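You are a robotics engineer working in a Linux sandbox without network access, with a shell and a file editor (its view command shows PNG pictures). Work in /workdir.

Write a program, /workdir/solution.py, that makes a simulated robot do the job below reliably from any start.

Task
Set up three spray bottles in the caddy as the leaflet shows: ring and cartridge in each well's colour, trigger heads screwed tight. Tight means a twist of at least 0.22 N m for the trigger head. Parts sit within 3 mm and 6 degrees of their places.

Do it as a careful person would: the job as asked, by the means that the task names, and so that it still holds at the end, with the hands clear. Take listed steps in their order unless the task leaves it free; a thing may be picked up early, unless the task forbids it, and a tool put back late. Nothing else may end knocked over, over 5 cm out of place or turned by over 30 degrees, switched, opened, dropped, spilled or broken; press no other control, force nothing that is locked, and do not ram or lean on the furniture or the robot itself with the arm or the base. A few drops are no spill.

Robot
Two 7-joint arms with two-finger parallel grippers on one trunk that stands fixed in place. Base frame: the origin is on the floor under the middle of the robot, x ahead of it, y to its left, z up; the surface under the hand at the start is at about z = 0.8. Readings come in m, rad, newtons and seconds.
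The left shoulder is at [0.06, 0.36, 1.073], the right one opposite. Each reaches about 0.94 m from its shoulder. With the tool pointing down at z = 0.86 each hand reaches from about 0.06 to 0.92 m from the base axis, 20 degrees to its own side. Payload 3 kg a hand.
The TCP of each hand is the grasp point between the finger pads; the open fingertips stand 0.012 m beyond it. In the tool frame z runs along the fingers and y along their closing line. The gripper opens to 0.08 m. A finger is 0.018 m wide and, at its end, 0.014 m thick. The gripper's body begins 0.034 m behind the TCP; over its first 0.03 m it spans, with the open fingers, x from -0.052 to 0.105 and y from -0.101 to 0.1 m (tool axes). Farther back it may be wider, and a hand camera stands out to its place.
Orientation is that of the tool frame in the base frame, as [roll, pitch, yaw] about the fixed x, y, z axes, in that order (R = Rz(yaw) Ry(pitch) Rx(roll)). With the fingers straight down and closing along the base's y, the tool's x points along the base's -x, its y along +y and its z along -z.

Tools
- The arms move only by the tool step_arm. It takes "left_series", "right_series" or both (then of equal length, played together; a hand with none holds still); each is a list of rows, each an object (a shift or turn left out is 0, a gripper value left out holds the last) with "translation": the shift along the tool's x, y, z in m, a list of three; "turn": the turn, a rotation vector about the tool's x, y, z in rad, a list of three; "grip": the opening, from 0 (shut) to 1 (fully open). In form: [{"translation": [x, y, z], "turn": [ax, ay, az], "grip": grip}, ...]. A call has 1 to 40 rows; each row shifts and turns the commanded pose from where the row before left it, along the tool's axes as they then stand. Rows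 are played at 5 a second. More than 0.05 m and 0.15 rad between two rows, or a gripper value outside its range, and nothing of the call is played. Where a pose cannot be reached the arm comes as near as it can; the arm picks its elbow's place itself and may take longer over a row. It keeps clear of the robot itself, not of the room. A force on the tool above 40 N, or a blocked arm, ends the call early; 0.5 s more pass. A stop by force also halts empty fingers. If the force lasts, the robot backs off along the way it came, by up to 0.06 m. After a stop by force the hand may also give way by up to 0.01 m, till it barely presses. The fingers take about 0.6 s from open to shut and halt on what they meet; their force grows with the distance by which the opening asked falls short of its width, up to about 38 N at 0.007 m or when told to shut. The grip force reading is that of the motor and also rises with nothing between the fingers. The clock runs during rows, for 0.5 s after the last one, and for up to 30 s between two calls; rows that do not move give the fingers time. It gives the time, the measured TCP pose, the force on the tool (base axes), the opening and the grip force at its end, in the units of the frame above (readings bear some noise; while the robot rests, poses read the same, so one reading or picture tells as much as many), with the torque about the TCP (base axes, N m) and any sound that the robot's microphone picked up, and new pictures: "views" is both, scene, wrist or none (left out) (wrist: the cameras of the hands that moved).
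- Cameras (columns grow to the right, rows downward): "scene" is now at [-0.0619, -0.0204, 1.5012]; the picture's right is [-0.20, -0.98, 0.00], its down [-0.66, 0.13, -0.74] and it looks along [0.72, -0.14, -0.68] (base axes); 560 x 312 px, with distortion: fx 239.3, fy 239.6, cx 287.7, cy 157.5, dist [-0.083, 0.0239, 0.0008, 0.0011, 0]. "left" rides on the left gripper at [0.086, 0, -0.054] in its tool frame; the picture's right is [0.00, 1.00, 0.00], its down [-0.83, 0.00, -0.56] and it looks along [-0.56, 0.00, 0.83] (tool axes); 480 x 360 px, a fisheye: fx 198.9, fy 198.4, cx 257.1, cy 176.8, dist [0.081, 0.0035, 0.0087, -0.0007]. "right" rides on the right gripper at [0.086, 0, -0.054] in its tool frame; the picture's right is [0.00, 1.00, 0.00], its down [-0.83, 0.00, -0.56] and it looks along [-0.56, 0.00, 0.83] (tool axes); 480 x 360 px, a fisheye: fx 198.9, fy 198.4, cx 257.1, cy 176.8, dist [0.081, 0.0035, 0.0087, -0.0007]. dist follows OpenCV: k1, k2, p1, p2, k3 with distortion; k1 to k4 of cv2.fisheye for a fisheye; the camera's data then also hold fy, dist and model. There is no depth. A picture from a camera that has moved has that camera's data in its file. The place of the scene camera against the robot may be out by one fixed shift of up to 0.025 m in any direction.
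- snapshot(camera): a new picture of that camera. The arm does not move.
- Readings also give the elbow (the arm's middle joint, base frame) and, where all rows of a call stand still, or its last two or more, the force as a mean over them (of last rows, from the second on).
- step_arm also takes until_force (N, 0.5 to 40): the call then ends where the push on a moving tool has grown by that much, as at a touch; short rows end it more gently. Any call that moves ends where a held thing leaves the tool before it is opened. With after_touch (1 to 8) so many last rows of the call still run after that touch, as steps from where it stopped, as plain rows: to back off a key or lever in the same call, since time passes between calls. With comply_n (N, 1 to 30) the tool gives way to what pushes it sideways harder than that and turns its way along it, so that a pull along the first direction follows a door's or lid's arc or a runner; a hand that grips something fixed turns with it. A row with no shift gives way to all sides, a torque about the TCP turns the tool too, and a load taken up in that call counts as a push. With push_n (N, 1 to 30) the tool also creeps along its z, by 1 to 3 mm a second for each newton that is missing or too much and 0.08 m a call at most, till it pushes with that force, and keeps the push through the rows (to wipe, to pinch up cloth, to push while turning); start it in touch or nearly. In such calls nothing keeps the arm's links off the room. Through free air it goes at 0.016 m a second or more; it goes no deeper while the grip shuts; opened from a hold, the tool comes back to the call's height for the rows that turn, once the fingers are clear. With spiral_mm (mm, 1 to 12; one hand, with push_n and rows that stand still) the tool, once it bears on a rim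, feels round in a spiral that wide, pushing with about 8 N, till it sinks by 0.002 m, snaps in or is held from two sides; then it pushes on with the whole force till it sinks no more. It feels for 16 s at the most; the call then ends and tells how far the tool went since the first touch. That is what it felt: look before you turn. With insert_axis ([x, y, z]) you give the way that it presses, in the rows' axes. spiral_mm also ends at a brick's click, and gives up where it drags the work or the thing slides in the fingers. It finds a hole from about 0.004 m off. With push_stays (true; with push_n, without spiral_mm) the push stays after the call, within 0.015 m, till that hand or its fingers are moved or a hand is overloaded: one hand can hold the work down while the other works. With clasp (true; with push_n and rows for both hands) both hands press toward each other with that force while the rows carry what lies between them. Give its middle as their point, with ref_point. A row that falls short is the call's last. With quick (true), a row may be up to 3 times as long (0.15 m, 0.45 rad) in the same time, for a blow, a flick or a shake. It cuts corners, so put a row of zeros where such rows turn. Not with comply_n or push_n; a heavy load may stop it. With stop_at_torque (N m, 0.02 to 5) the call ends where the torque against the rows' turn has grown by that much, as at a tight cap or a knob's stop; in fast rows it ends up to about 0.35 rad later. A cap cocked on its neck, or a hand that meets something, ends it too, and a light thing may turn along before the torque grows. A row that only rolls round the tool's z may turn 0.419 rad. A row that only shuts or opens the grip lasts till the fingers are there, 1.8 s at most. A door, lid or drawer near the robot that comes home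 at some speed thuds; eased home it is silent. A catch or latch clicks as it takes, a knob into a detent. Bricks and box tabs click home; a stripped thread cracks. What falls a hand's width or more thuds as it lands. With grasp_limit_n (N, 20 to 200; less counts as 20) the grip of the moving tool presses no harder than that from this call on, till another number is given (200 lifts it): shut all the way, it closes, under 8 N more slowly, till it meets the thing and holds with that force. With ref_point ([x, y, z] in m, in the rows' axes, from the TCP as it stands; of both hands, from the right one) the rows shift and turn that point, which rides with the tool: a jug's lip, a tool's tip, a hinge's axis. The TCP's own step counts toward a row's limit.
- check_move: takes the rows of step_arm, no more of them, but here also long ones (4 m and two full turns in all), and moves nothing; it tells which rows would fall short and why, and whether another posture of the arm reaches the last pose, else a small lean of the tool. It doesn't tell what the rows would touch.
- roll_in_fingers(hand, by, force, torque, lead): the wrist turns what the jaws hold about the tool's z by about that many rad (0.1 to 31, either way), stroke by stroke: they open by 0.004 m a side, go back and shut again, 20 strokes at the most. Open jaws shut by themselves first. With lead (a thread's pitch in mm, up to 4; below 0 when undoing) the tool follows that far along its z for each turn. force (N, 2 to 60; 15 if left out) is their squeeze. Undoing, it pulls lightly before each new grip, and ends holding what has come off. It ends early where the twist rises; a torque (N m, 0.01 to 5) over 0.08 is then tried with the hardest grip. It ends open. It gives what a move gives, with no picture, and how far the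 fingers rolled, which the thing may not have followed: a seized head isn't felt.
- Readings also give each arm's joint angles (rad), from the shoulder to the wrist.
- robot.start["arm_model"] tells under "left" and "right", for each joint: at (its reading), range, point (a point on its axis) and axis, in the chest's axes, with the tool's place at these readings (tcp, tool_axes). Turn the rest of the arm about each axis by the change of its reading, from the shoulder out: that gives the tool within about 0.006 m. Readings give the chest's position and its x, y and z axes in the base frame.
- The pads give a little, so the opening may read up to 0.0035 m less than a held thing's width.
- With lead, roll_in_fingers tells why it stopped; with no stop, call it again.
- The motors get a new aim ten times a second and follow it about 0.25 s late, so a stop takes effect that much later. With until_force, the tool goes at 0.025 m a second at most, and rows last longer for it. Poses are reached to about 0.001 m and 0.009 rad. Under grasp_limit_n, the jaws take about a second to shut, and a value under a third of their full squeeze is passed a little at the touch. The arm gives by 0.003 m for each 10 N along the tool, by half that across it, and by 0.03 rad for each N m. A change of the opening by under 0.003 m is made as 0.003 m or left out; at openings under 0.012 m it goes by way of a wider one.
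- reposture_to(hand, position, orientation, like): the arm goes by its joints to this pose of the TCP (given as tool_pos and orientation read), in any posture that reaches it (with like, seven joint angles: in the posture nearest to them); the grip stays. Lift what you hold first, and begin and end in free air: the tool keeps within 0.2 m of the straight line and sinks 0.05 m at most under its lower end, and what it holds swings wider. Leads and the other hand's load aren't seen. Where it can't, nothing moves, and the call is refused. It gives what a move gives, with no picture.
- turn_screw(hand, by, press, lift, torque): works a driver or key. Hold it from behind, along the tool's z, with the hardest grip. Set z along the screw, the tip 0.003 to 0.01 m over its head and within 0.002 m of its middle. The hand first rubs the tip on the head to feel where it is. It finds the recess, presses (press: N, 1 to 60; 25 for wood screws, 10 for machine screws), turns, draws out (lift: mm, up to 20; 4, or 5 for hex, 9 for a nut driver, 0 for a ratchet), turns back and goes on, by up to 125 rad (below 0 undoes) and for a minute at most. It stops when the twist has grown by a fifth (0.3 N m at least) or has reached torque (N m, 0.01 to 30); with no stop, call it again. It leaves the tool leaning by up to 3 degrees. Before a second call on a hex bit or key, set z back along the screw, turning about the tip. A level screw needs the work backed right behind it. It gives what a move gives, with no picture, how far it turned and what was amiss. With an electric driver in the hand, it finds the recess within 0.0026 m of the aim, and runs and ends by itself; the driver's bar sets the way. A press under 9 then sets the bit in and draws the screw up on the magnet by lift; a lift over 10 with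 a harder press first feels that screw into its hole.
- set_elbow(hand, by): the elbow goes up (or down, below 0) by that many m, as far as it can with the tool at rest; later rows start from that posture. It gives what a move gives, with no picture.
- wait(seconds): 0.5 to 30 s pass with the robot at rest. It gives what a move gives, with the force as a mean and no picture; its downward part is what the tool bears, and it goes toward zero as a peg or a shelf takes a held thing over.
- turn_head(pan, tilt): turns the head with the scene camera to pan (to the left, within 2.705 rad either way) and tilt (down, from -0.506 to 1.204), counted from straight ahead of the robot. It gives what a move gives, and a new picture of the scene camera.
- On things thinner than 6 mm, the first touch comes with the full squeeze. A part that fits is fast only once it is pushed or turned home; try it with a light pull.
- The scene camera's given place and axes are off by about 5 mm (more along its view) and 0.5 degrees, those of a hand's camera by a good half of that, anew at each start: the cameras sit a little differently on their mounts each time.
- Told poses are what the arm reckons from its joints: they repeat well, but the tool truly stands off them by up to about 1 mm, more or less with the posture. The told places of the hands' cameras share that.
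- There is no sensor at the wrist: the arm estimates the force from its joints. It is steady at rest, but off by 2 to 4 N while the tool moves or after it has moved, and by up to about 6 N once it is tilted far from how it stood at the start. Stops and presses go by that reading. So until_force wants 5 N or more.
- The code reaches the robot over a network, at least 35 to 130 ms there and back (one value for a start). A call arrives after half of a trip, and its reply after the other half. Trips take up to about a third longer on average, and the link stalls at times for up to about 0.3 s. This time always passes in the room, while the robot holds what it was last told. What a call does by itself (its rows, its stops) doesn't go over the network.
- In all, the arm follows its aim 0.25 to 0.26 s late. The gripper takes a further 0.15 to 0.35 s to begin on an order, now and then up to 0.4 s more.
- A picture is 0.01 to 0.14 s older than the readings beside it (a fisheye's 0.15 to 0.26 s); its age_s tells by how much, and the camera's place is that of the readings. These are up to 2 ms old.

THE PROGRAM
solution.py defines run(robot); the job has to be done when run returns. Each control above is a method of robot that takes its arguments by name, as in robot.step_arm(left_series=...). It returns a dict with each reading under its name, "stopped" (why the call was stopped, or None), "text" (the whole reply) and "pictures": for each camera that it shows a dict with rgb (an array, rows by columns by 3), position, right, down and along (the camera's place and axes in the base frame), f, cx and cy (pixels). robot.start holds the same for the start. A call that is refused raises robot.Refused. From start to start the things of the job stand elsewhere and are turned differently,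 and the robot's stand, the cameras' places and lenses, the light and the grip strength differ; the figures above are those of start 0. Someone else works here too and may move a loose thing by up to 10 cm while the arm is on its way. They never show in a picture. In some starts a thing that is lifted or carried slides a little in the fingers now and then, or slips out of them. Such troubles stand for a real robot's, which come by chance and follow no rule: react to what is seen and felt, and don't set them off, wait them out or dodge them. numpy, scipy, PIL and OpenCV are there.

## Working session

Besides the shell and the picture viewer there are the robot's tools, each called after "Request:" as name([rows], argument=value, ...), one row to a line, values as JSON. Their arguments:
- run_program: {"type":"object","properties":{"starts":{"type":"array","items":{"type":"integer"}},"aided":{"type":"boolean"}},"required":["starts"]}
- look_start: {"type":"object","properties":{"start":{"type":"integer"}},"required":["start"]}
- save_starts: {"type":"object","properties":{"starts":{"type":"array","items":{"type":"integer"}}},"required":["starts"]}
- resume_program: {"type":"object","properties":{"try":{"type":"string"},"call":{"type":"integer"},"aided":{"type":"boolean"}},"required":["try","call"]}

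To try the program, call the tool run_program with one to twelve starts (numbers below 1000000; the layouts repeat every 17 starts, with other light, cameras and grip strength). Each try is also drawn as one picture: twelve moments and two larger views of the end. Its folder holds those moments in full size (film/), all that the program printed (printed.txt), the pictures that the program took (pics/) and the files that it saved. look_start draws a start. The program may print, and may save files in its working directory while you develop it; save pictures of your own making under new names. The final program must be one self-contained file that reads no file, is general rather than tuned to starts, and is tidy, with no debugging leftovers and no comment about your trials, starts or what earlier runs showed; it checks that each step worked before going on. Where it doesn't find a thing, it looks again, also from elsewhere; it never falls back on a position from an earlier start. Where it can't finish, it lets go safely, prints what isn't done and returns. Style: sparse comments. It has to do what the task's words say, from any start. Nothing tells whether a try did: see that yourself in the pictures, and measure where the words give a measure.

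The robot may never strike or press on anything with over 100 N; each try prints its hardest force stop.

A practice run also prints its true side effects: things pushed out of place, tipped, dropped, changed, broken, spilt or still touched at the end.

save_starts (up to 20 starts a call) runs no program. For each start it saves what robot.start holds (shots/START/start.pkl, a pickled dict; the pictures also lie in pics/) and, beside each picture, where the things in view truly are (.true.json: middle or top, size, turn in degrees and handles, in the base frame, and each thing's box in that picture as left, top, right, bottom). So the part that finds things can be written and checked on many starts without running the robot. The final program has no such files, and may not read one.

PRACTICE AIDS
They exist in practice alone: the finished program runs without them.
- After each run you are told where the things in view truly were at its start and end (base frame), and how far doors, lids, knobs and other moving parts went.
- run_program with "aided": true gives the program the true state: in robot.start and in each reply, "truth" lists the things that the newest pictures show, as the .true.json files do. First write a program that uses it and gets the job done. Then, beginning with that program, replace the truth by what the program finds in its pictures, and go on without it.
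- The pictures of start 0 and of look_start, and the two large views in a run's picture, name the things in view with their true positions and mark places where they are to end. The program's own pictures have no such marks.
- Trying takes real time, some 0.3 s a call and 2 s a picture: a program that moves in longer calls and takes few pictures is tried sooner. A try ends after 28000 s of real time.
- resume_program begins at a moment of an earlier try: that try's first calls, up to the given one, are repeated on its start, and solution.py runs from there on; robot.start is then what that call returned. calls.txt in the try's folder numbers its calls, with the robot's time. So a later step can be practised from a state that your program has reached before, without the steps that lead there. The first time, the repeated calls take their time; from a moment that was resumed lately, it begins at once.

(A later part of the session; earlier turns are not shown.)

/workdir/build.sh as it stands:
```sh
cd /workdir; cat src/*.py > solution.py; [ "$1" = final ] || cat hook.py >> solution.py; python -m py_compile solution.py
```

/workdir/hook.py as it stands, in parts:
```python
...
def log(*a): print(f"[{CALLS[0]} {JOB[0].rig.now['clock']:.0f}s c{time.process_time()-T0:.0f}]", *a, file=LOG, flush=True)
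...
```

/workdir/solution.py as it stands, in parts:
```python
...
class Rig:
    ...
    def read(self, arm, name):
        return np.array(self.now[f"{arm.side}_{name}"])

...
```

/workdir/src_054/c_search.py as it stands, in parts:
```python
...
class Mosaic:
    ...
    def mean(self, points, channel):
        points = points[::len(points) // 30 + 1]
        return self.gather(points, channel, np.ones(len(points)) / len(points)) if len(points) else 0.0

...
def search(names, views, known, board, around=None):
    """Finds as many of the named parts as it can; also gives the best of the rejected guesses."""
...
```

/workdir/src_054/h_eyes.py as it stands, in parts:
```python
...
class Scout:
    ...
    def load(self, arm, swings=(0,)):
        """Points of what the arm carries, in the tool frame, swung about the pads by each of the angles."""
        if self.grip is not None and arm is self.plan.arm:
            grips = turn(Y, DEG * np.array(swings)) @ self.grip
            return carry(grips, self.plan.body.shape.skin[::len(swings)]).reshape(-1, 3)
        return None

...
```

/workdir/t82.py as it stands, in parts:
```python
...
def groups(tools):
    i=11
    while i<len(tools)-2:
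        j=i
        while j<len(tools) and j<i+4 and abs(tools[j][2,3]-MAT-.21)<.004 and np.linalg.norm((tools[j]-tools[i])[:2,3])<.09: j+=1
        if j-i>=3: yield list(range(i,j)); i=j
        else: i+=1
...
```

View /workdir/runs/054_start257/film.png

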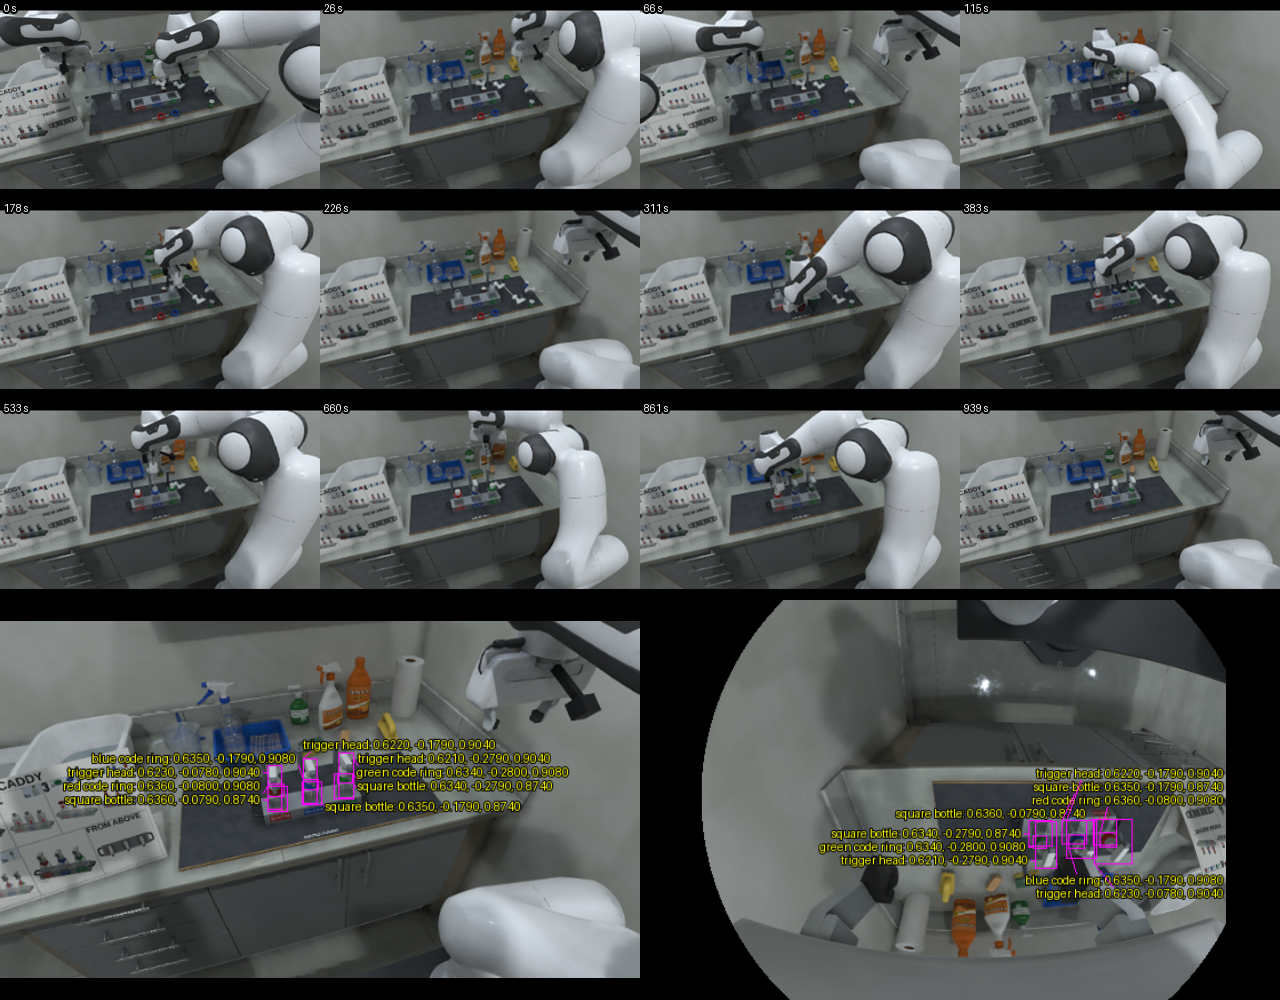

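```bash
cd /workdir; cat fin.py | head -40; cat mont.py; grep -v -E "s (step_arm|reposture_to|wait|snapshot|turn_head)$" runs/054_start257/calls.txt | cut -c1-200 | tail -20; ls runs/054_start257/pics | grep png | wc -l; ls runs/054_start257/pics | grep png | tail -40 | tr '\n' ' '
```

```text
from dev import *
import json
from PIL import Image
def fviews(run):
    d=f'runs/{run}/pics'; M={'left':np.zeros(6),'right':np.zeros(6)}; out={}
    seat=rundata('044_start166')[1][0]['seat']
    def mk(i,opening=0.08):
        f=glob.glob(f'{d}/{i:03d}_*.json')[0]; p=json.load(open(f)); p['rgb']=np.array(Image.open(f[:-4]+'png').convert('RGB')); h=f.split('_')[-1][:-5]
        v=View(p,camera_pose(p)@inv(seat),opening,seat,M[h]); v.hand=h; v.id=i; return v
    ids=sorted(int(os.path.basename(f).split('_')[0]) for f in glob.glob(d+'/*.json')); ids=[i for i in ids if i]
    caddy=Body('caddy',pose((0.6,-.18,MAT))); locate(caddy,[mk(ids[0])],yaws=range(-90,90,4),anew=True)
    board=Body('board',pose(caddy.T[:3,3]+35*MM*X)); V=[mk(i) for i in ids[1:11]]
    pads=[pad_view([v for v in V if v.hand==h]) for h in M]
    fit([caddy,board],V,FLAT,pad_views=pads); locate(caddy,V); locate(board,V,[caddy],range(-8,9,2)); fit([caddy,board],V,FLAT,FINE,pad_views=pads)
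    colours=read_labels(caddy,nearest_views(caddy,V)); sc=Scene(board,caddy); sc.wells=[Well(caddy,p,c) for p,c in zip(WELLS,colours)]
    return sc,mk,ids,V
import sys,cv2,numpy as np,glob
run=sys.argv[1]; ids=[int(x) for x in sys.argv[2].split(',')]; k=float(sys.argv[3]) if len(sys.argv)>3 else 1; cols=int(sys.argv[4]) if len(sys.argv)>4 else 3
crop=[int(x) for x in sys.argv[5].split(',')] if len(sys.argv)>5 else None
d=glob.glob(f'runs/{run}*')[0]; ims=[]
for i in ids:
    im=cv2.imread(glob.glob(f'{d}/pics/{i:03d}_*.png')[0])
    if crop: im=im[crop[1]:crop[3],crop[0]:crop[2]]
    im=cv2.resize(im,None,fx=k,fy=k,interpolation=cv2.INTER_CUBIC); im=(255*(im/255.)**0.75).astype(np.uint8); cv2.putText(im,f'#{i}',(4,16),0,.6,(0,255,255),2); ims.append(im)
while len(ims)%cols: ims.append(0*ims[0])
cv2.imwrite('v/a.png',np.vstack([np.hstack(ims[r:r+cols]) for r in range(0,len(ims),cols)]))
77
233_right.png 241_right.png 244_right.png 252_right.png 259_right.png 263_right.png 271_right.png 279_right.png 284_right.png 292_right.png 298_right.png 303_right.png 312_right.png 318_right.png 324_right.png 352_right.png 355_right.png 361_right.png 367_right.png 372_right.png 378_right.png 385_right.png 390_right.png 411_right.png 415_right.png 418_right.png 424_right.png 429_right.png 432_right.png 442_right.png 447_right.png 452_right.png 461_right.png 468_right.png 473_right.png 495_right.png 502_left.png 507_right.png 510_right.png 513_right.png 
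```

```bash
cd /workdir; cat > t92.py <<'E'
import json,glob,cv2,numpy as np,os
W={255:(0.685,-0.13),256:(0.634,-0.228),257:(0.635,-0.179),259:(0.686,-0.18)}
rows=[]
for s,(x,y) in W.items():
    P=np.array([[x,y+dy,0.90] for dy in (0.1,0,-0.1)]); L=[]
    for f in sorted(glob.glob(f'runs/054_start{s}/pics/*_right.json')):
        p=json.load(open(f)); R=np.array([p['right'],p['down'],p['along']]); c=(P-p['position'])@R.T
        if (c[:,2]<0.03).any(): continue
        K=np.array([[p['f'],0,p['cx']],[0,p['fy'],p['cy']],[0,0,1]])
        uv=cv2.fisheye.projectPoints(c[None].astype(float),np.zeros(3),np.zeros(3),K,np.array(p['dist'][:4],float))[0][0]
        d=np.linalg.norm(c,axis=1)
        if (uv>(25,25)).all() and (uv<(455,335)).all() and d.max()<0.36: L.append((f,uv,d))
    print(s,[os.path.basename(f)[:3] for f,_,_ in L])
    L=L[len(L)//3:]; L=[L[int(i)] for i in np.linspace(0,len(L)-1,6)]
    ims=[]
    for f,uv,d in L:
        im=cv2.imread(f[:-4]+'png'); r=int(max(np.ptp(uv,axis=0).max()/2+35,70)); m=uv.mean(0)
        im=cv2.resize(cv2.getRectSubPix(im,(2*r,2*r),tuple(map(float,m))),(300,300),interpolation=cv2.INTER_CUBIC); im=(255*(im/255.)**0.7).astype(np.uint8)
        cv2.putText(im,f'{s} #{os.path.basename(f)[:3]}',(4,16),0,.55,(0,255,255),2); ims.append(im)
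    rows.append(np.hstack(ims))
cv2.imwrite('v/a.png',np.vstack(rows))
E
python t92.py
```

```text
255 ['012', '021', '155', '163', '177', '185', '199', '207', '233', '240', '248', '259', '266', '279', '287', '303', '323', '328', '335', '361', '427', '452', '459', '479', '519', '542', '576']
256 ['000', '012', '021', '091', '100', '110', '119', '158', '166', '200', '212', '224', '232', '243', '250', '291', '317', '320', '323', '326', '330', '337', '389', '421', '441', '446', '469', '538', '563', '582', '655', '697', '736']
257 ['000', '012', '020', '099', '107', '151', '158', '173', '181', '214', '221', '233', '241', '252', '259', '263', '298', '318', '324', '352', '367', '390', '411', '447', '495', '507', '513']
259 ['012', '020', '105', '113', '183', '190', '200', '208', '259', '266', '290', '298', '305', '317', '324', '335', '342', '353', '360', '421', '443', '448', '455', '476', '512', '571', '596', '602', '621', '658', '683', '686', '689', '692', '736', '797']
```

View /workdir/v/a.png

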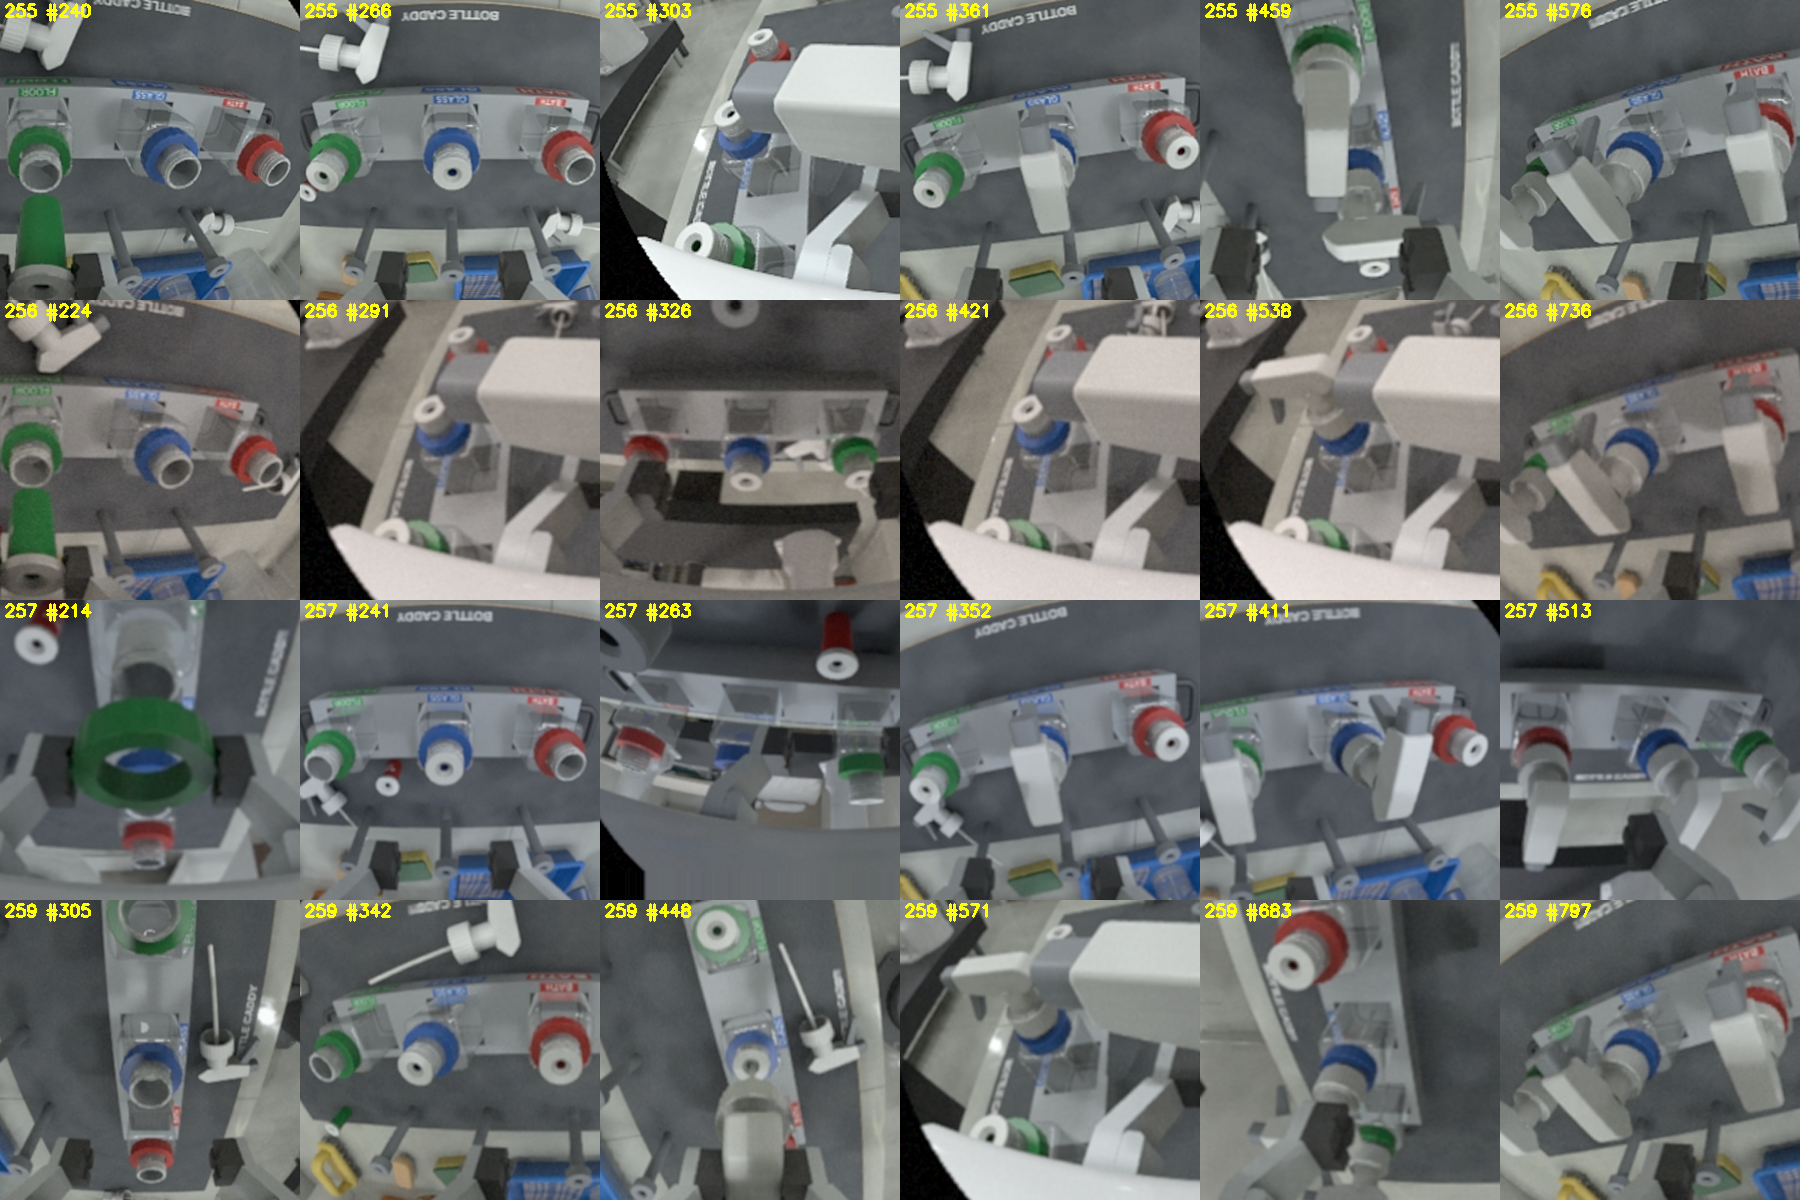

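```bash
cd /workdir; cat src/f_rig.py; cat hook.py | head -70; grep -l -i "force on the tool\|above 40\|overload" runs/05[0-2]*/log.txt runs/04[6-9]*/log.txt 2>/dev/null; grep -h -o "stopped ([a-z ]*): [a-z ]*" runs/04[6-9]*/log.txt runs/05[0-2]*/log.txt | sort | uniq -c
```

```text
# ---------------------------------------------------------------- the robot

class Trouble(Exception):
    """A step did not go as planned."""


def rows_between(begin, end, step, angle=0.12):
    way, spin = end[:3, 3] - begin[:3, 3], rotvec(begin[:3, :3].T @ end[:3, :3])
    n = int(max(np.linalg.norm(way) / step, np.linalg.norm(spin) / angle)) + 1
    axes = [begin[:3, :3] @ Rotation.from_rotvec(spin * k / n).as_matrix() for k in range(n)]
    return [{"translation": (way @ R / n).tolist(), "turn": (spin / n).tolist()} for R in axes]


def apart(a, b):
    """Distance and angle between two poses."""
    return np.linalg.norm(a[:3, 3] - b[:3, 3]), np.linalg.norm(rotvec(a[:3, :3].T @ b[:3, :3]))


def within(a, b, distance, angle):
    return bool(np.all(np.array(apart(a, b)) < (distance, angle)))


class Rig:
    """The robot's controls and its latest readings."""
    SPAN = 80 * MM

    def __init__(self, robot):
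        self.robot, self.now = robot, robot.start
        self.arms = [Arm(side, robot.start) for side in ("right", "left")]
        self.seats = {arm: inv(self.tool(arm)) @ camera_pose(robot.start["pictures"][arm.side]) for arm in self.arms}

    def read(self, arm, name):
        return np.array(self.now[f"{arm.side}_{name}"])

    def tool(self, arm):
        return pose(self.read(arm, "tool_pos"), Rotation.from_euler("xyz", self.read(arm, "orientation")).as_matrix())

    def joints(self, arm):
        return self.read(arm, "joint angles")

    def width(self, arm):
        return float(self.read(arm, "gripper_width"))

    def play(self, arm, rows, **options):
        """Plays the rows; tells why they were stopped, if they were."""
        for k in range(0, len(rows), 40):
            self.now = self.robot.step_arm(**{arm.side + "_series": rows[k:k + 40]}, **options)
            if self.now["stopped"]:
                return self.now["stopped"]
        return None

    def slide(self, arm, poses, steps=40 * MM, **options):
        """Moves the tool straight from pose to pose, in rows as long as the steps."""
        legs = zip([self.tool(arm), *poses], poses, np.broadcast_to(steps, len(poses)))
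        return self.play(arm, [row for leg in legs for row in rows_between(*leg)], **options)

    def grip(self, arm, opening):
        if abs(self.width(arm) - opening) > 2 * MM:
            self.play(arm, [{"grip": float(opening / self.SPAN)}])

    def shut(self, arm):
        """Shuts the fingers, again if a jolt has halted them."""
        if all(self.play(arm, [{"grip": 0.0}]) for _ in range(3)):
            raise Trouble(f"the {arm.side} fingers cannot shut")

    def swing(self, arm, q, T=None):
        """Goes straight through joint space to the posture, whose exact pose may be given."""
        begin = self.joints(arm)
        goal, length = arm.forward(q[None])[0][0] if T is None else T, abs(q - begin).max()
        if length < 1.8 and self.reposture(arm, q, goal):
            stopped = self.now["stopped"]
        elif length < 0.4:
            stopped = self.slide(arm, [*arm.forward(np.linspace(begin, q, 5)[1:-1])[0], goal], until_force=15)
            stopped = stopped or not within(self.tool(arm), goal, 8 * MM, 3 * DEG) and "it falls short"
        else:
            self.swing(arm, (begin + q) / 2)
            return self.swing(arm, q, T)
        if stopped:
            raise Trouble(f"the {arm.side} arm did not get there ({stopped})")

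    def reposture(self, arm, q, T):
        try:
            self.now = self.robot.reposture_to(hand=arm.side, position=T[:3, 3].tolist(), like=q.tolist(),
                                               orientation=Rotation.from_matrix(T[:3, :3]).as_euler("xyz").tolist())
        except self.robot.Refused:
            return False
        return True

    def pause(self, seconds):
        self.now = self.robot.wait(seconds=seconds)

    def look(self, arm):
        self.pause(0.5)
        picture = self.robot.snapshot(camera=arm.side)["pictures"][arm.side]
        return View(picture, self.tool(arm), self.width(arm), self.seats[arm], arm.mount)


# ======== dev hooks
import os, pickle, time, traceback
np.set_printoptions(suppress=True, linewidth=200, precision=1)
LOG = open("log.txt", "w"); SHOTS = []; STATES = []; CALLS = [0]; JOB = [None]; T0 = time.process_time()
def log(*a): print(f"[{CALLS[0]} {JOB[0].rig.now['clock']:.0f}s c{time.process_time()-T0:.0f}]", *a, file=LOG, flush=True)
class Spy:
    def __init__(s, r): s.r, s.start, s.Refused, s.last = r, r.start, r.Refused, None
    def __getattr__(s, k):
        def f(**a):
            CALLS[0] += 1
            try: s.last = getattr(s.r, k)(**a)
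            except s.Refused as e: log("  refused", k, str(e)[:100]); raise
            extra = [l[:110] for l in s.last["text"].split("\n") if "sound" in l or "heard" in l]
            if "spiral_mm" in a: log("  spiral", s.last["text"][:300].replace("\n", " "))
            if s.last["stopped"] or extra: log("  stop:", k, (s.last["stopped"] or "")[:90].replace("the force on the tool changed by as much as was asked", "F"), *extra)
            return s.last
        return f
def rel(p): return np.round((p[:3] - JOB[0].scene.board.T[:3, 3]) * 1000).astype(int)
def truth_err(b):
    tr = JOB[0].rig.robot.last.get("truth") or []
    key = {"caddy": "bottle caddy", "board": "bottle caddy board", "bottle": "square bottle", "head": "trigger head"}.get(b.name)
    if b.name == "post": return ""
    tr = [t for t in tr if (t["name"] == key if key else t["name"].startswith(b.name.split()[0]) and t["name"].endswith(b.kind))]
    if not tr: return ""
    t = min(tr, key=lambda t: np.linalg.norm(b.centre - t["centre"]))
    d = (b.centre - t["centre"]) * 1000
    return f"err{d[:2] if b.name == 'board' else d} tilt {lean(b.T)/DEG:.0f}/{t['tilt']} yaw {t['yaw']}"
def diff(a, b):
    return f"{(a[:3, 3] - b[:3, 3]) * 1000} {rotvec(a[:3, :3] @ b[:3, :3].T) / DEG}"
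def hook(cls, name):
    def deco(f):
        old = getattr(cls, name); setattr(cls, name, lambda self, *a, **k: f(old, self, *a, **k))
    return deco
def dump(job):
    sc = job.scene; B = lambda b: (b.name, b.T.copy(), b.moves)
    return dict(call=CALLS[0], board=B(sc.board), fixed=[B(b) for b in sc.fixed], loose=[B(b) for b in sc.loose], zones=sc.zones,
                wells=[(w.place, w.colour, [B(b) for b in w.parts.values()]) for w in sc.wells], mounts=[a.mount.copy() for a in job.arms], seats=[job.rig.seats[a] for a in job.arms])
def undump(d):
    def B(x):
        b = Body(x[0], x[1]); b.moves = x[2]; return b
    fixed = [B(x) for x in d["fixed"]]; sc = Scene(B(d["board"]), fixed[0]); sc.fixed, sc.zones = fixed, d["zones"]
    sc.loose = [B(x) for x in d["loose"]]
    for place, colour, parts in d["wells"]:
        w = Well(sc.caddy, place, colour); w.parts = {b.kind: b for b in map(B, parts)}; sc.wells.append(w)
    return sc
@hook(Rig, "look")
def _(old, self, arm):
    v = old(self, arm); r = self.robot.last; p = dict(r["pictures"][arm.side]); job = JOB[0]
    p["rgb"] = cv2.imencode(".png", np.asarray(p["rgb"]))[1]
    SHOTS.append(dict(picture=p, tool=v.tool, width=self.width(arm), hand=arm.side, seat=self.seats[arm], call=CALLS[0], truth=r.get("truth"), scene=job.scene and dump(job),
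                      held=job.held() and (job.plan.body.name, job.grip.copy())))
    return v
@hook(Job, "choose")
def _(old, self):
    STATES.append(dump(self)); pickle.dump((STATES, SHOTS), open("dev.pkl", "wb"))
    p = old(self); T, P = p.pick @ p.hold, p.place @ p.shut
    log(f"PLAN {p.body.name} {rel(p.body.centre)} -> {p.goal.kind} {rel(p.place[:, 3])} {p.arm.side} cost {p.cost:.0f} rough {p.rough} w{p.width*1000:.0f} o{p.opening*1000:.0f} z{p.hold[2,3]*1000:.0f} tilt {180-lean(T)/DEG:.0f}/{180-lean(P)/DEG:.0f}")
    return p
@hook(Scout, "find_parts")
def _(old, self, *a):
    old(self, *a); sc = self.scene
    log("FOUND", *[f"{b.name[0]}{b.kind[0].upper()}{rel(b.centre)[:2]}t{lean(b.T)/DEG:.0f}:{b.score:.2f}" for b in sc.loose], "missing", sc.missing(), "fixed", len(sc.fixed))
@hook(Scout, "sighted")
def _(old, self, body, views, *a):
    s = old(self, body, views, *a)
    log(f"  track {body.name} #{len(SHOTS)-1} s{s.score:.2f}", f"d{(s.centre - body.centre)[:2]*1000} {rotvec(s.T[:3,:3]@body.T[:3,:3].T)[2]/DEG:.1f}", truth_err(s))
    return s
@hook(Job, "seen_grip")
runs/049_start219/log.txt
     12 stopped (right hand): the held thing left the tool
```

```bash
cd /workdir; grep -h "stop:" runs/04[4-9]*/log.txt runs/05[0-2]*/log.txt | sed 's/^\[[^]]*\] *//' | cut -c1-100 | sed 's/[0-9.]\+/N/g' | sort | uniq -c | sort -rn | head -20; for f in $(grep -l -E "stop:.*(over|above|exceed|limit|40)" runs/04[4-9]*/log.txt runs/05[0-2]*/log.txt); do echo "== $f"; grep -E -B4 -A3 "stop:.*(over|above|exceed|limit|40)" $f | cut -c1-190; done | head -120
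```

```text
    102 stop: step_arm stopped in row N (right hand): the torque grew by the amount asked; the commanded po
     62 stop: step_arm stopped in row N (right hand): F; the 
     57 stop: step_arm stopped in row N (right hand): F; the
     34 stop: step_arm stopped in row N (right hand): the torque grew by the amount asked; the commanded pos
     10 stop: step_arm  heard: thud
      7 stop: reposture_to stopped (right hand): the held thing left the tool; the commanded pose is now the
      6 stop: step_arm stopped in row N (right hand): the held thing left the tool; the commanded pose is no
      5 stop: step_arm stopped in row N (left hand): F; the 
      4 stop: step_arm stopped in row N (right hand): it sank and bears again, or is held from two sides; th
      3 stop: step_arm stopped in row N (right hand): the held thing left the tool; the commanded pose is n
      1 stop: step_arm stopped in row N (right hand): the force on the tool passed its limit at N N (the re
      1 stop: step_arm stopped in row N (right hand): the arm was blocked (forearm on something outside); t
      1 stop: step_arm  heard: thud, thud, thud, thud
== runs/049_start219/log.txt
[250 464s c41]   enter left -0.0 w34.8 err[ 0.5  0.3 -0.1] tilt 1/1 yaw -104.0
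[254 470s c41]   track head #45 s0.60 d[0.5 0.7] 1.5 err[ 0.3  1.8 -0.8] tilt 0/0 yaw -103.0
[254 470s c41] PLAN head [ 102 -116   81] -> well [-34   0  18] right cost 1 rough False w21 o44 z149 tilt 0/0
[262 481s c41]   track head #46 s0.72 d[-0.2 -1.3] 0.8 err[ 0.1  0.4 -0.8] tilt 0/0 yaw -103.0
[264 485s c41]   stop: step_arm stopped in row 1 (right hand): the force on the tool passed its limit at 40 N (the reading
[269 497s c42]   grip #47 w18.5 s0.60 tube 0.91 [-0.7 -2.6  0.6] [ 1.  -0.2  0. ] err[-0.1  0.5 -0. ] tilt 1/1 yaw 169.0
[269 497s c42]   track caddy #47 s0.84 d[0.2 0.1] -0.0 err[ 0.1  0.3 -1.3] tilt 0/0 yaw -90.0
[269 497s c42]   track blue cartridge #47 s0.88 d[-0.6 -0.3] 0.0 err[-0.3  0.2 -0.4] tilt 0/0 yaw 46.0
```

```bash
cd /workdir; python - <<'E'
s=open('hook.py').read()
if 'FORCE' not in s:
    s=s.replace('''            if "spiral_mm" in a:''','''            if "passed its limit" in (s.last["stopped"] or ""): log("  FORCE", [f.name for f in traceback.extract_stack()[-7:-1]], str(a)[:200], s.last["text"][:900].replace("\\n", " "))
            if "spiral_mm" in a:''')
    open('hook.py','w').write(s)
E
sh build.sh; grep -c FORCE solution.py
```

```text
1
```

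Request:
run_program(starts=[253,257,260], aided=true)

```text
start 253: the program ran to its end; ended at 941 s after 454 calls; force stops 1, the hardest at 40 N; side effects: none; picture: runs/055_start253/film.png
truly, at the start (base frame, m): square bottle middle [0.53, -0.153, 0.87], turned -37.0 degrees; red code ring middle [0.736, -0.572, 0.818], turned -179.0 degrees; red refill cartridge middle [0.559, -0.299, 0.836], turned 137.0 degrees; square bottle middle [0.706, 0.098, 0.87], turned 44.0 degrees; blue code ring middle [0.81, -0.533, 0.818], turned 117.0 degrees; blue refill cartridge middle [0.717, -0.324, 0.836], turned 172.0 degrees; square bottle middle [0.545, 0.091, 0.87], turned -142.0 degrees; green code ring middle [0.698, -0.479, 0.818], turned -90.0 degrees; green refill cartridge middle [0.657, -0.536, 0.836], turned -113.0 degrees; trigger head middle [0.736, -0.385, 0.836], turned -110.0 degrees; trigger head middle [0.817, -0.253, 0.833], turned 34.0 degrees; trigger head middle [0.819, -0.353, 0.836], turned -97.0 degrees; bottle caddy middle [0.635, -0.23, 0.833], turned -90.0 degrees; bottle caddy leaflet middle [0.652, 0.416, 0.933], turned -87.0 degrees; bottle caddy board middle [0.67, -0.23, 0.863], turned -90.0 degrees; blue nozzle middle [1.028, 0.023, 1.068], turned to 0.0 degrees (shut 0.0, open 90.0)
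truly, at the end (base frame, m): square bottle middle [0.635, -0.33, 0.874], turned -5.0 degrees; red code ring middle [0.636, -0.129, 0.908], turned -125.0 degrees; red refill cartridge middle [0.636, -0.13, 0.911], turned 112.0 degrees; square bottle middle [0.636, -0.13, 0.874], turned 84.0 degrees; blue code ring middle [0.636, -0.23, 0.908], turned -159.0 degrees; blue refill cartridge middle [0.636, -0.23, 0.911], turned 52.0 degrees; square bottle middle [0.636, -0.23, 0.874], turned 178.0 degrees; green code ring middle [0.635, -0.329, 0.908], turned -72.0 degrees; green refill cartridge middle [0.635, -0.33, 0.911], turned -149.0 degrees; trigger head middle [0.623, -0.128, 0.904], turned -97.0 degrees; trigger head middle [0.623, -0.231, 0.904], turned -86.0 degrees; trigger head middle [0.622, -0.329, 0.904], turned -92.0 degrees
truly, parts that move: blue nozzle turns from 0 (shut) to 90 (open) degrees: 0 at the start, 0 to 0 on the way, 0 at the end; blue trigger turns from 0 (shut) to 30 (open) degrees: -0 at the start, -0 to -0 on the way, -0 at the end; kitchen cleaner trigger turns from 0 (shut) to 20 (open) degrees: -0 at the start, -0 to -0 on the way, -0 at the end; left double base unit door turns from 0 (shut) to 108 (open) degrees: 0 at the start, 0 to 0 on the way, 0 at the end; top drawer slides from 0 (shut) to 475 (open) mm: 0 at the start, 0 to 0 on the way, 0 at the end
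All three bottles are set up.

start 257: the program ran to its end; ended at 899 s after 440 calls; force stops 0; side effects: none; picture: runs/055_start257/film.png
truly, at the start (base frame, m): square bottle middle [0.669, 0.19, 0.87], turned -27.0 degrees; red code ring middle [0.52, -0.18, 0.818], turned 78.0 degrees; red refill cartridge middle [0.705, -0.249, 0.836], turned -66.0 degrees; square bottle middle [0.811, 0.033, 0.87], turned 125.0 degrees; blue code ring middle [0.522, -0.264, 0.818], turned 105.0 degrees; blue refill cartridge middle [0.686, -0.54, 0.836], turned -169.0 degrees; square bottle middle [0.665, 0.047, 0.87], turned 83.0 degrees; green code ring middle [0.829, -0.459, 0.818], turned -126.0 degrees; green refill cartridge middle [0.513, -0.482, 0.836], turned -81.0 degrees; trigger head middle [0.785, -0.345, 0.836], turned -149.0 degrees; trigger head middle [0.823, -0.215, 0.836], turned -118.0 degrees; trigger head middle [0.602, -0.574, 0.836], turned 42.0 degrees; bottle caddy middle [0.635, -0.18, 0.833], turned -90.0 degrees; bottle caddy board middle [0.67, -0.18, 0.863], turned -90.0 degrees; bottle caddy leaflet middle [0.631, 0.462, 0.933], turned -81.0 degrees; blue nozzle middle [1.028, 0.073, 1.068], turned to 0.0 degrees (shut 0.0, open 90.0)
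truly, at the end (base frame, m): square bottle middle [0.636, -0.08, 0.874], turned 174.0 degrees; red code ring middle [0.636, -0.08, 0.908], turned 130.0 degrees; red refill cartridge middle [0.637, -0.079, 0.911], turned -168.0 degrees; square bottle middle [0.635, -0.18, 0.874], turned -6.0 degrees; blue code ring middle [0.635, -0.179, 0.908], turned 157.0 degrees; blue refill cartridge middle [0.635, -0.179, 0.911], turned 153.0 degrees; square bottle middle [0.634, -0.28, 0.874], turned 84.0 degrees; green code ring middle [0.634, -0.28, 0.908], turned -40.0 degrees; green refill cartridge middle [0.634, -0.28, 0.911], turned -121.0 degrees; trigger head middle [0.623, -0.079, 0.904], turned -92.0 degrees; trigger head middle [0.622, -0.179, 0.904], turned -92.0 degrees; trigger head middle [0.621, -0.279, 0.904], turned -92.0 degrees
truly, parts that move: blue nozzle turns from 0 (shut) to 90 (open) degrees: 0 at the start, 0 to 0 on the way, 0 at the end; blue trigger turns from 0 (shut) to 30 (open) degrees: -0 at the start, -0 to -0 on the way, -0 at the end; top drawer slides from 0 (shut) to 475 (open) mm: 0 at the start, 0 to 0 on the way, 0 at the end; left double base unit door turns from 0 (shut) to 108 (open) degrees: 0 at the start, 0 to 0 on the way, 0 at the end; right double base unit door turns from 0 (shut) to 108 (open) degrees: 0 at the start, 0 to 0 on the way, 0 at the end; kitchen cleaner trigger turns from 0 (shut) to 20 (open) degrees: -0 at the start, -0 to -0 on the way, -0 at the end
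All three bottles are set up.

start 260: the program ran to its end; ended at 930 s after 468 calls; force stops 0; side effects: none; picture: runs/055_start260/film.png
truly, at the start (base frame, m): square bottle middle [0.681, 0.097, 0.87], turned 34.0 degrees; red code ring middle [0.773, -0.289, 0.818], turned -5.0 degrees; red refill cartridge middle [0.682, -0.619, 0.836], turned -98.0 degrees; square bottle middle [0.765, 0.043, 0.87], turned -95.0 degrees; blue code ring middle [0.504, -0.496, 0.816], turned -62.0 degrees; blue refill cartridge middle [0.66, -0.566, 0.836], turned 176.0 degrees; square bottle middle [0.541, 0.096, 0.87], turned 149.0 degrees; green code ring middle [0.52, -0.62, 0.815], turned 118.0 degrees; green refill cartridge middle [0.55, -0.243, 0.836], turned -68.0 degrees; trigger head middle [0.746, -0.202, 0.836], turned -141.0 degrees; trigger head middle [0.562, -0.125, 0.836], turned -136.0 degrees; trigger head middle [0.535, -0.384, 0.836], turned 66.0 degrees; bottle caddy middle [0.635, -0.23, 0.833], turned -90.0 degrees; bottle caddy board middle [0.67, -0.23, 0.863], turned -90.0 degrees; bottle caddy leaflet middle [0.674, 0.423, 0.933], turned -94.0 degrees
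truly, at the end (base frame, m): square bottle middle [0.635, -0.229, 0.874], turned -5.0 degrees; red code ring middle [0.635, -0.13, 0.908], turned -2.0 degrees; red refill cartridge middle [0.635, -0.129, 0.911], turned -127.0 degrees; square bottle middle [0.635, -0.129, 0.874], turned -96.0 degrees; blue code ring middle [0.634, -0.23, 0.908], turned -85.0 degrees; blue refill cartridge middle [0.635, -0.229, 0.911], turned -172.0 degrees; square bottle middle [0.634, -0.329, 0.874], turned 175.0 degrees; green code ring middle [0.633, -0.33, 0.908], turned -57.0 degrees; green refill cartridge middle [0.634, -0.329, 0.911], turned -68.0 degrees; trigger head middle [0.621, -0.229, 0.904], turned -91.0 degrees; trigger head middle [0.621, -0.329, 0.904], turned -91.0 degrees; trigger head middle [0.622, -0.129, 0.904], turned -93.0 degrees
truly, parts that move: blue nozzle turns from 0 (shut) to 90 (open) degrees: 0 at the start, 0 to 0 on the way, 0 at the end; blue trigger turns from 0 (shut) to 30 (open) degrees: -0 at the start, -0 to -0 on the way, -0 at the end; top drawer slides from 0 (shut) to 475 (open) mm: 0 at the start, 0 to 0 on the way, 0 at the end; right double base unit door turns from 0 (shut) to 108 (open) degrees: 0 at the start, 0 to 0 on the way, 0 at the end; left double base unit door turns from 0 (shut) to 108 (open) degrees: 0 at the start, 0 to 0 on the way, 0 at the end; kitchen cleaner trigger turns from 0 (shut) to 20 (open) degrees: -0 at the start, -0 to -0 on the way, -0 at the end
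Trying again: the red ring is not where it was put.
All three bottles are set up.
```

```bash
cd /workdir; cp final_054.py solution.py; grep -B8 -A8 FORCE runs/055_start253/log.txt | cut -c1-1300; echo; tail -32 runs/055_start253/log.txt | cut -c1-170
```

```text
[326 644s c49]   track post #53 s0.58 d[-0.  -0.3] 0.0 
[332 660s c49]   slide off [-0.3  0.4  1.7] [0.  0.1 0.2] [-5.  -0.4  2. ]
[332 660s c49]   enter left 1.2 w34.7 err[0.2 0.6 0.9] tilt 0/0 yaw -104.0
[336 666s c49]   track head #55 s0.63 d[-0.3  2.1] -1.5 err[ 0.2  2.6 -0.9] tilt 0/0 yaw -105.0
[336 666s c49]   track head #55 s0.41 d[-0.1 -0.9] -2.2 err[25.2 -5.7 -0.9] tilt 0/0 yaw -105.0
[336 666s c50] PLAN head [ 102 -115   81] -> well [ -35 -101   18] right cost 3 rough False w21 o44 z149 tilt 0/0
[344 678s c50]   track head #56 s0.72 d[-0.7 -1.9] 0.9 err[-0.5  0.7 -0.9] tilt 0/0 yaw -105.0
[344 678s c50]   track head #56 s0.41 d[ 0.5 -0. ] -0.5 err[25.2 -6.3 -0.9] tilt 0/0 yaw -105.0
[347 684s c50]   FORCE ['step', 'take', '<lambda>', '_', 'slide', 'play'] {'right_series': [{'translation': [-6.349995766667507e-05, 5.0566628965030256e-05, -0.03174989623245105], 'turn': [0.0, 0.0, 0.0]}, {'translation': [-6.349995766667507e-05, 5.0566628965030256e-05, -0. clock: 684.5 left_tool_pos: [0.2999, 0.45, 1.2501] left_orientation: [-3.141, -0.002, -3.141] left_wrist_force: [0.2, 0.1, 1.6] left_torque: [-0.06, 0.11, -0.25] left_gripper_width: 0.08 left_grip_force: 0.0 left_joint angles: [-0.173, -0.932, -0.101, 2.374, -0.082, 1.7, -0.243] left_elbow: [-0.1431, 0.3328, 1.327] right_tool_pos: [0.7841, -0.3488, 0.9648] right_orientation: [3.141, 0.002, -0.272] right_wrist_force: [0.0, -0.4, -0.9] right_torque: [0.15, -0.16, 0.06] right_gripper_width: 0.0184 right_grip_force: 38.3 right_joint angles: [-0.012, 0.653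, 0.037, 1.395, -0.026, 1.098, -2.841] right_elbow: [0.3169, -0.3599, 1.274] right joints allow a turn about the tool's z of: [5.236, -0.873] chest position: [-0.0001, 0.0, 1.073] chest axes: [[1.0, 0.0, 0.0], [0.0, 1.0, 0.0], [0.0, 0.0, 1.0]] head pan, tilt: [-0.215, 0.759] stops so far: 1, the hardest at 40 N stopped in row 1 (right hand):
[347 684s c50]   stop: step_arm stopped in row 1 (right hand): the force on the tool passed its limit at 40 N (the reading
[347 684s c50]   slide off [  -0.3    0.5 -127.1] [ 0.1 -0.  -0. ] [ 0.  -0.4 -0.9]
[352 696s c51]   grip #57 w18.4 s0.53 tube 0.91 [ 2.9  2.7 -1.6] [-1.   1.4  0. ] err[-0.2  0.9  0.8] tilt 1/1 yaw 167.0
[352 696s c51]   track caddy #57 s0.76 d[ 0.2 -0. ] -0.1 err[-0.4 -0.1 -1.5] tilt 0/0 yaw -90.0
[352 696s c51]   track green cartridge #57 s0.88 d[-1.8  0.6] 0.0 err[ 0.1  0.4 -0.6] tilt 0/0 yaw -143.0
[357 707s c52]   grip #58 w19.1 s0.64  [-3.5  0.   2.1] [ 0.  -1.4 -0. ] err[-0.3  3.4 -0.8] tilt 1/1 yaw 167.0
[358 712s c52]   slide off [-0.4  0.3  2.9] [0.5 0.  0. ] [-1.1  0.6  5.1]
[358 712s c52]   enter left 2.4 w19.1 err[-0.2  0.9  0.8] tilt 1/1 yaw 167.0

[393 804s c54]   track head #62 s0.57 d[-0.1 -0. ] -0.0 err[-17.7  19.1  -0. ] tilt 101/101 yaw -143.0
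[393 804s c54] PLAN head [  50 -268   24] -> post [ 115 -120    4] right cost 4 rough False w36 o45 z103 tilt 16/85
[396 807s c54]   track head #63 s0.83 d[0.1 0.4] -0.0 err[-0.6 -0.2 -0. ] tilt 101/101 yaw -143.0
[396 807s c54]   track head #63 s0.54 d[-0.2 -0.2] 0.0 err[-17.8  19.4  -0. ] tilt 101/101 yaw -143.0
[405 824s c56]   grip #64 w34.7 s0.62 tube 0.82 [-0.2 -0.2 -0.7] [ 0.  -0.5  0.1] err[0.5 0.3 0.9] tilt 0/1 yaw -104.0
[405 824s c56]   track post #64 s0.58 d[ 0.2 -0.3] -0.0 
[411 840s c56]   enter left -0.1 w34.7 err[0.5 0.3 0.9] tilt 0/1 yaw -104.0
[415 846s c56]   track head #66 s0.60 d[-0.1  2.2] -0.5 err[ 0.6  2.6 -0.9] tilt 0/0 yaw -104.0
[415 846s c56]   track head #66 s0.38 d[ 0.1 -0.2] -0.0 err[25.9 -4.6 -0.9] tilt 0/0 yaw -104.0
[415 846s c56] PLAN head [ 103 -115   81] -> well [-35  99  18] right cost 3 rough False w21 o44 z149 tilt 0/0
[423 858s c56]   track head #67 s0.73 d[-0.3 -2.1] 1.1 err[ 0.3  0.5 -0.9] tilt 0/0 yaw -104.0
[423 858s c56]   track head #67 s0.44 d[-1.9  0.6] -0.5 err[23.7 -5.4 -0.9] tilt 0/0 yaw -104.0
[430 875s c57]   grip #68 w19.1 s0.66 tube 0.93 [ 0.5  0.1 -0.8] [-0.1  0.  -0. ] err[0.3 0.1 0.7] tilt 0/0 yaw 167.0
[430 875s c58]   track caddy #68 s0.82 d[0.5 0.1] -0.2 err[ 0.1  0.  -1.5] tilt 0/0 yaw -90.0
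[430 875s c58]   track red cartridge #68 s0.87 d[-1.3  0.5] 0.0 err[-0.3 -0.  -0.6] tilt 0/0 yaw 117.0
[436 891s c58]   slide off [0.7 0.3 1.7] [-0.   0.1 -0. ] [-1.7 -2.9  5.9]
[436 891s c58]   enter left 1.2 w19.1 err[0.3 0.1 0.7] tilt 0/0 yaw 167.0
[436 891s c58]   SCREW from -103.0 z0.9788 j7 -0.93
[437 894s c58]   twist 165 z0.9773 tq 0.01 w19.1
[440 904s c58]   twist 180 z0.9706 tq -0.13 w21.1
[443 915s c58]   twist 180 z0.9690 tq -0.02 w21.1
[446 924s c58]   twist 54 z0.9671 tq 0.04 w21.0
[447 924s c58]   stop: step_arm stopped in row 21 (right hand): the torque grew by the amount asked; the commanded pose is
[447 928s c58]   twist 53 z0.9670 tq 0.05 w21.3
[449 931s c58]   tighten True steps 2 tq 0.62
[449 931s c58]   SCREWED to -16.6
[451 937s c58]   slide off [ 0.  -0.2 -5.9] [-0.  -0.1 -1.8] [-1.6 -2.2 -2.5]
[453 938s c58]   track head #70 s0.58 d[2.6 1.5] -6.0 err[ 1.4 -0.6 -1.8] tilt 0/0 yaw -97.0
[453 938s c58]   track head #70 s0.42 d[-0.3  0. ] 1.8 err[27.  -3.5 -1.8] tilt 0/0 yaw -97.0
[453 938s c58]   track head #70 s0.58 d[0. 0.] 0.0 err[ 1.4 -0.6 -1.8] tilt 0/0 yaw -97.0
[453 938s c58]   track head #70 s0.42 d[-0.2 -0. ] 1.8 err[27.2 -3.5 -1.7] tilt 0/0 yaw -97.0
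[454 941s c58] END
```

```bash
cd /workdir; sed -n 70,140p hook.py | grep -n -A8 'screw\|tighten\|twist' | head -50; for f in runs/055*/log.txt runs/05[0-2]*/log.txt runs/049*/log.txt; do python - $f <<'E'
import sys,re
L=open(sys.argv[1]).read().split('\n'); o=sys.argv[1].split('/')[1]
for i,l in enumerate(L):
    if 'SCREWED' in l:
        tq=re.search(r'steps (\d) tq (\S+)',L[i-1]); y=next((re.search(r'yaw (\S+)',m) for m in L[i+1:i+5] if 'track head' in m),None)
        w=next(re.search(r'well (\[.*?\])',m).group(1) for m in L[i::-1] if 'PLAN head' in m and 'well' in m)
        tw=[re.search(r'tq (\S+)',m).group(1) for m in L[i-4:i-1] if 'twist' in m][-1:]
        o+=f' | {w.split()[-2]:>5} {l.split()[-1]:>6} {tw} {tq and tq.groups()} {y and y.group(1)}'
print(o)
E
done
```

```text
9:@hook(Job, "screw")
10-def _(old, self, well):
11-    arm = self.plan.arm; h = lambda: wrap(heading((inv(well.seat("head")) @ self.rig.tool(arm) @ self.grip)[:3, 0])) / DEG
12-    log(f"  SCREW from {h():.1f} z{self.rig.tool(arm)[2,3]:.4f} j7 {self.rig.joints(arm)[6]:.2f}"); r = old(self, well); log(f"  SCREWED to {h():.1f}"); return r
13-@hook(Job, "enter")
14-def _(old, self, plan, T, off):
15-    b = plan.body.at(self.rig.tool(plan.arm) @ self.grip); e = truth_err(b); old(self, plan, T, off)
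16-    log(f"  enter left {(self.rig.tool(plan.arm) - T)[2, 3] * 1000:.1f} w{self.rig.width(plan.arm)*1000:.1f}", e)
17-@hook(Job, "make_fast")
--
29:@hook(Job, "twist")
30-def _(old, self, arm, *a, **k):
31:    r = old(self, arm, *a, **k); log(f"  twist {r[0]/DEG:.0f} z{self.rig.tool(arm)[2,3]:.4f} tq {self.rig.read(arm,'torque')[2]:.2f} w{self.rig.width(arm)*1000:.1f}"); return r
32:@hook(Job, "tighten")
33-def _(old, self, arm):
34:    c = CALLS[0]; r = old(self, arm); log(f"  tighten {r} steps {CALLS[0]-c} tq {self.rig.read(arm,'torque')[2]:.2f}"); return r
35-_init = Trouble.__init__
36-def _t(self, *a): _init(self, *a); log("TROUBLE", *a)
37-Trouble.__init__ = _t
38-def run(robot):
39-    spy = Spy(robot)
40-    if robot.start["clock"] > 1:
41-        import glob
42-        name, call = open("/workdir/resume.txt").read().split(); start = pickle.load(open(f"/workdir/runs/{name}/start.pkl", "rb"))
055_start253 |     0   -9.4 ['-0.03'] ('4', '0.56') -89.0 |  -101  -13.3 ['-0.06'] ('3', '0.63') -93.0 |    99  -16.6 ['0.05'] ('2', '0.62') -97.0
055_start257 |     0  -13.7 ['-0.07'] ('3', '0.74') -92.0 |  -100  -12.8 ['-0.15'] ('3', '0.62') -92.0 |   100   -9.9 ['0.10'] ('1', '0.46') -92.0
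055_start260 |     0   -9.4 ['-0.11'] ('3', '0.68') -91.0 |  -100  -11.1 ['0.18'] ('2', '0.76') -91.0 |   100   -9.9 ['0.06'] ('3', '0.47') -93.0
050_start220 |     0   -5.3 [] None -86.0 |  -100   -3.7 ['0.17'] None -85.0 |   100    4.7 ['0.17'] None -78.0
051_start220
049_start218 |    -2  -11.2 ['-0.03'] ('3', '0.50') -92.0 |  -101   -8.6 ['-0.11'] ('3', '0.66') -88.0 |    98  -10.3 ['-0.13'] ('3', '0.67') -90.0
049_start219 |     0   -9.9 ['0.12'] ('2', '0.66') -89.0 |  -100   -8.6 ['0.05'] ('2', '0.50') -88.0 |   100  -11.4 ['0.07'] ('2', '0.87') -90.0
049_start220 |     0  -15.7 ['-0.09'] ('2', '0.52') -96.0 |  -100   -5.0 ['0.05'] ('2', '0.52') -87.0 |   100   -8.5 ['-0.01'] ('3', '0.48') -91.0
049_start221 |     1  -13.0 ['-0.03'] ('2', '0.61') -91.0 |  -100  -10.5 ['0.08'] ('2', '0.57') -90.0 |    98  -10.7 ['0.06'] ('2', '0.58') -91.0
049_start222 |     0  -12.1 ['-0.03'] ('3', '0.63') -91.0 |   -99  -11.4 ['0.00'] ('3', '0.65') -90.0 |   100   -7.2 ['-0.04'] ('2', '0.49') -88.0
049_start223 |     0  -12.5 ['-0.19'] ('3', '0.54') -91.0 |   -99  -12.1 ['-0.21'] ('3', '0.49') -91.0 |   100   -9.7 ['-0.15'] ('2', '0.45') -90.0
049_start224 |    -1  -10.1 ['0.11'] ('1', '0.48') -90.0 |  -100   -8.3 ['0.03'] ('2', '0.46') -88.0 |    99  -10.5 ['0.14'] ('1', '0.48') -91.0
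049_start225 |     0   -7.4 ['0.21'] ('2', '0.62') -87.0 |  -101   -8.1 ['0.00'] ('3', '0.52') -90.0 |    99  -10.1 ['0.03'] ('2', '0.65') -91.0
049_start226 |     0   -9.2 ['0.08'] ('1', '0.46') -89.0 |  -100   -9.4 ['0.26'] ('1', '0.53') -90.0 |   100  -10.2 ['0.10'] ('2', '0.62') -89.0
049_start227 |     0  -11.3 ['-0.05'] ('2', '0.48') -91.0 |  -100   -9.8 ['-0.05'] ('2', '0.65') -88.0 |   100  -12.1 ['-0.07'] ('3', '0.52') -91.0
049_start228 |     0   -7.9 ['0.07'] ('5', '0.58') -88.0 |  -102   -8.7 ['-0.09'] ('2', '0.58') -89.0 |    98   -2.7 ['-0.07'] ('2', '0.78') -91.0
049_start229 |     0  -10.4 ['-0.05'] ('2', '0.53') -89.0 |   -99  -15.0 ['-0.17'] ('4', '0.49') -91.0 |   100  -13.3 ['-0.09'] ('3', '0.45') -92.0
```

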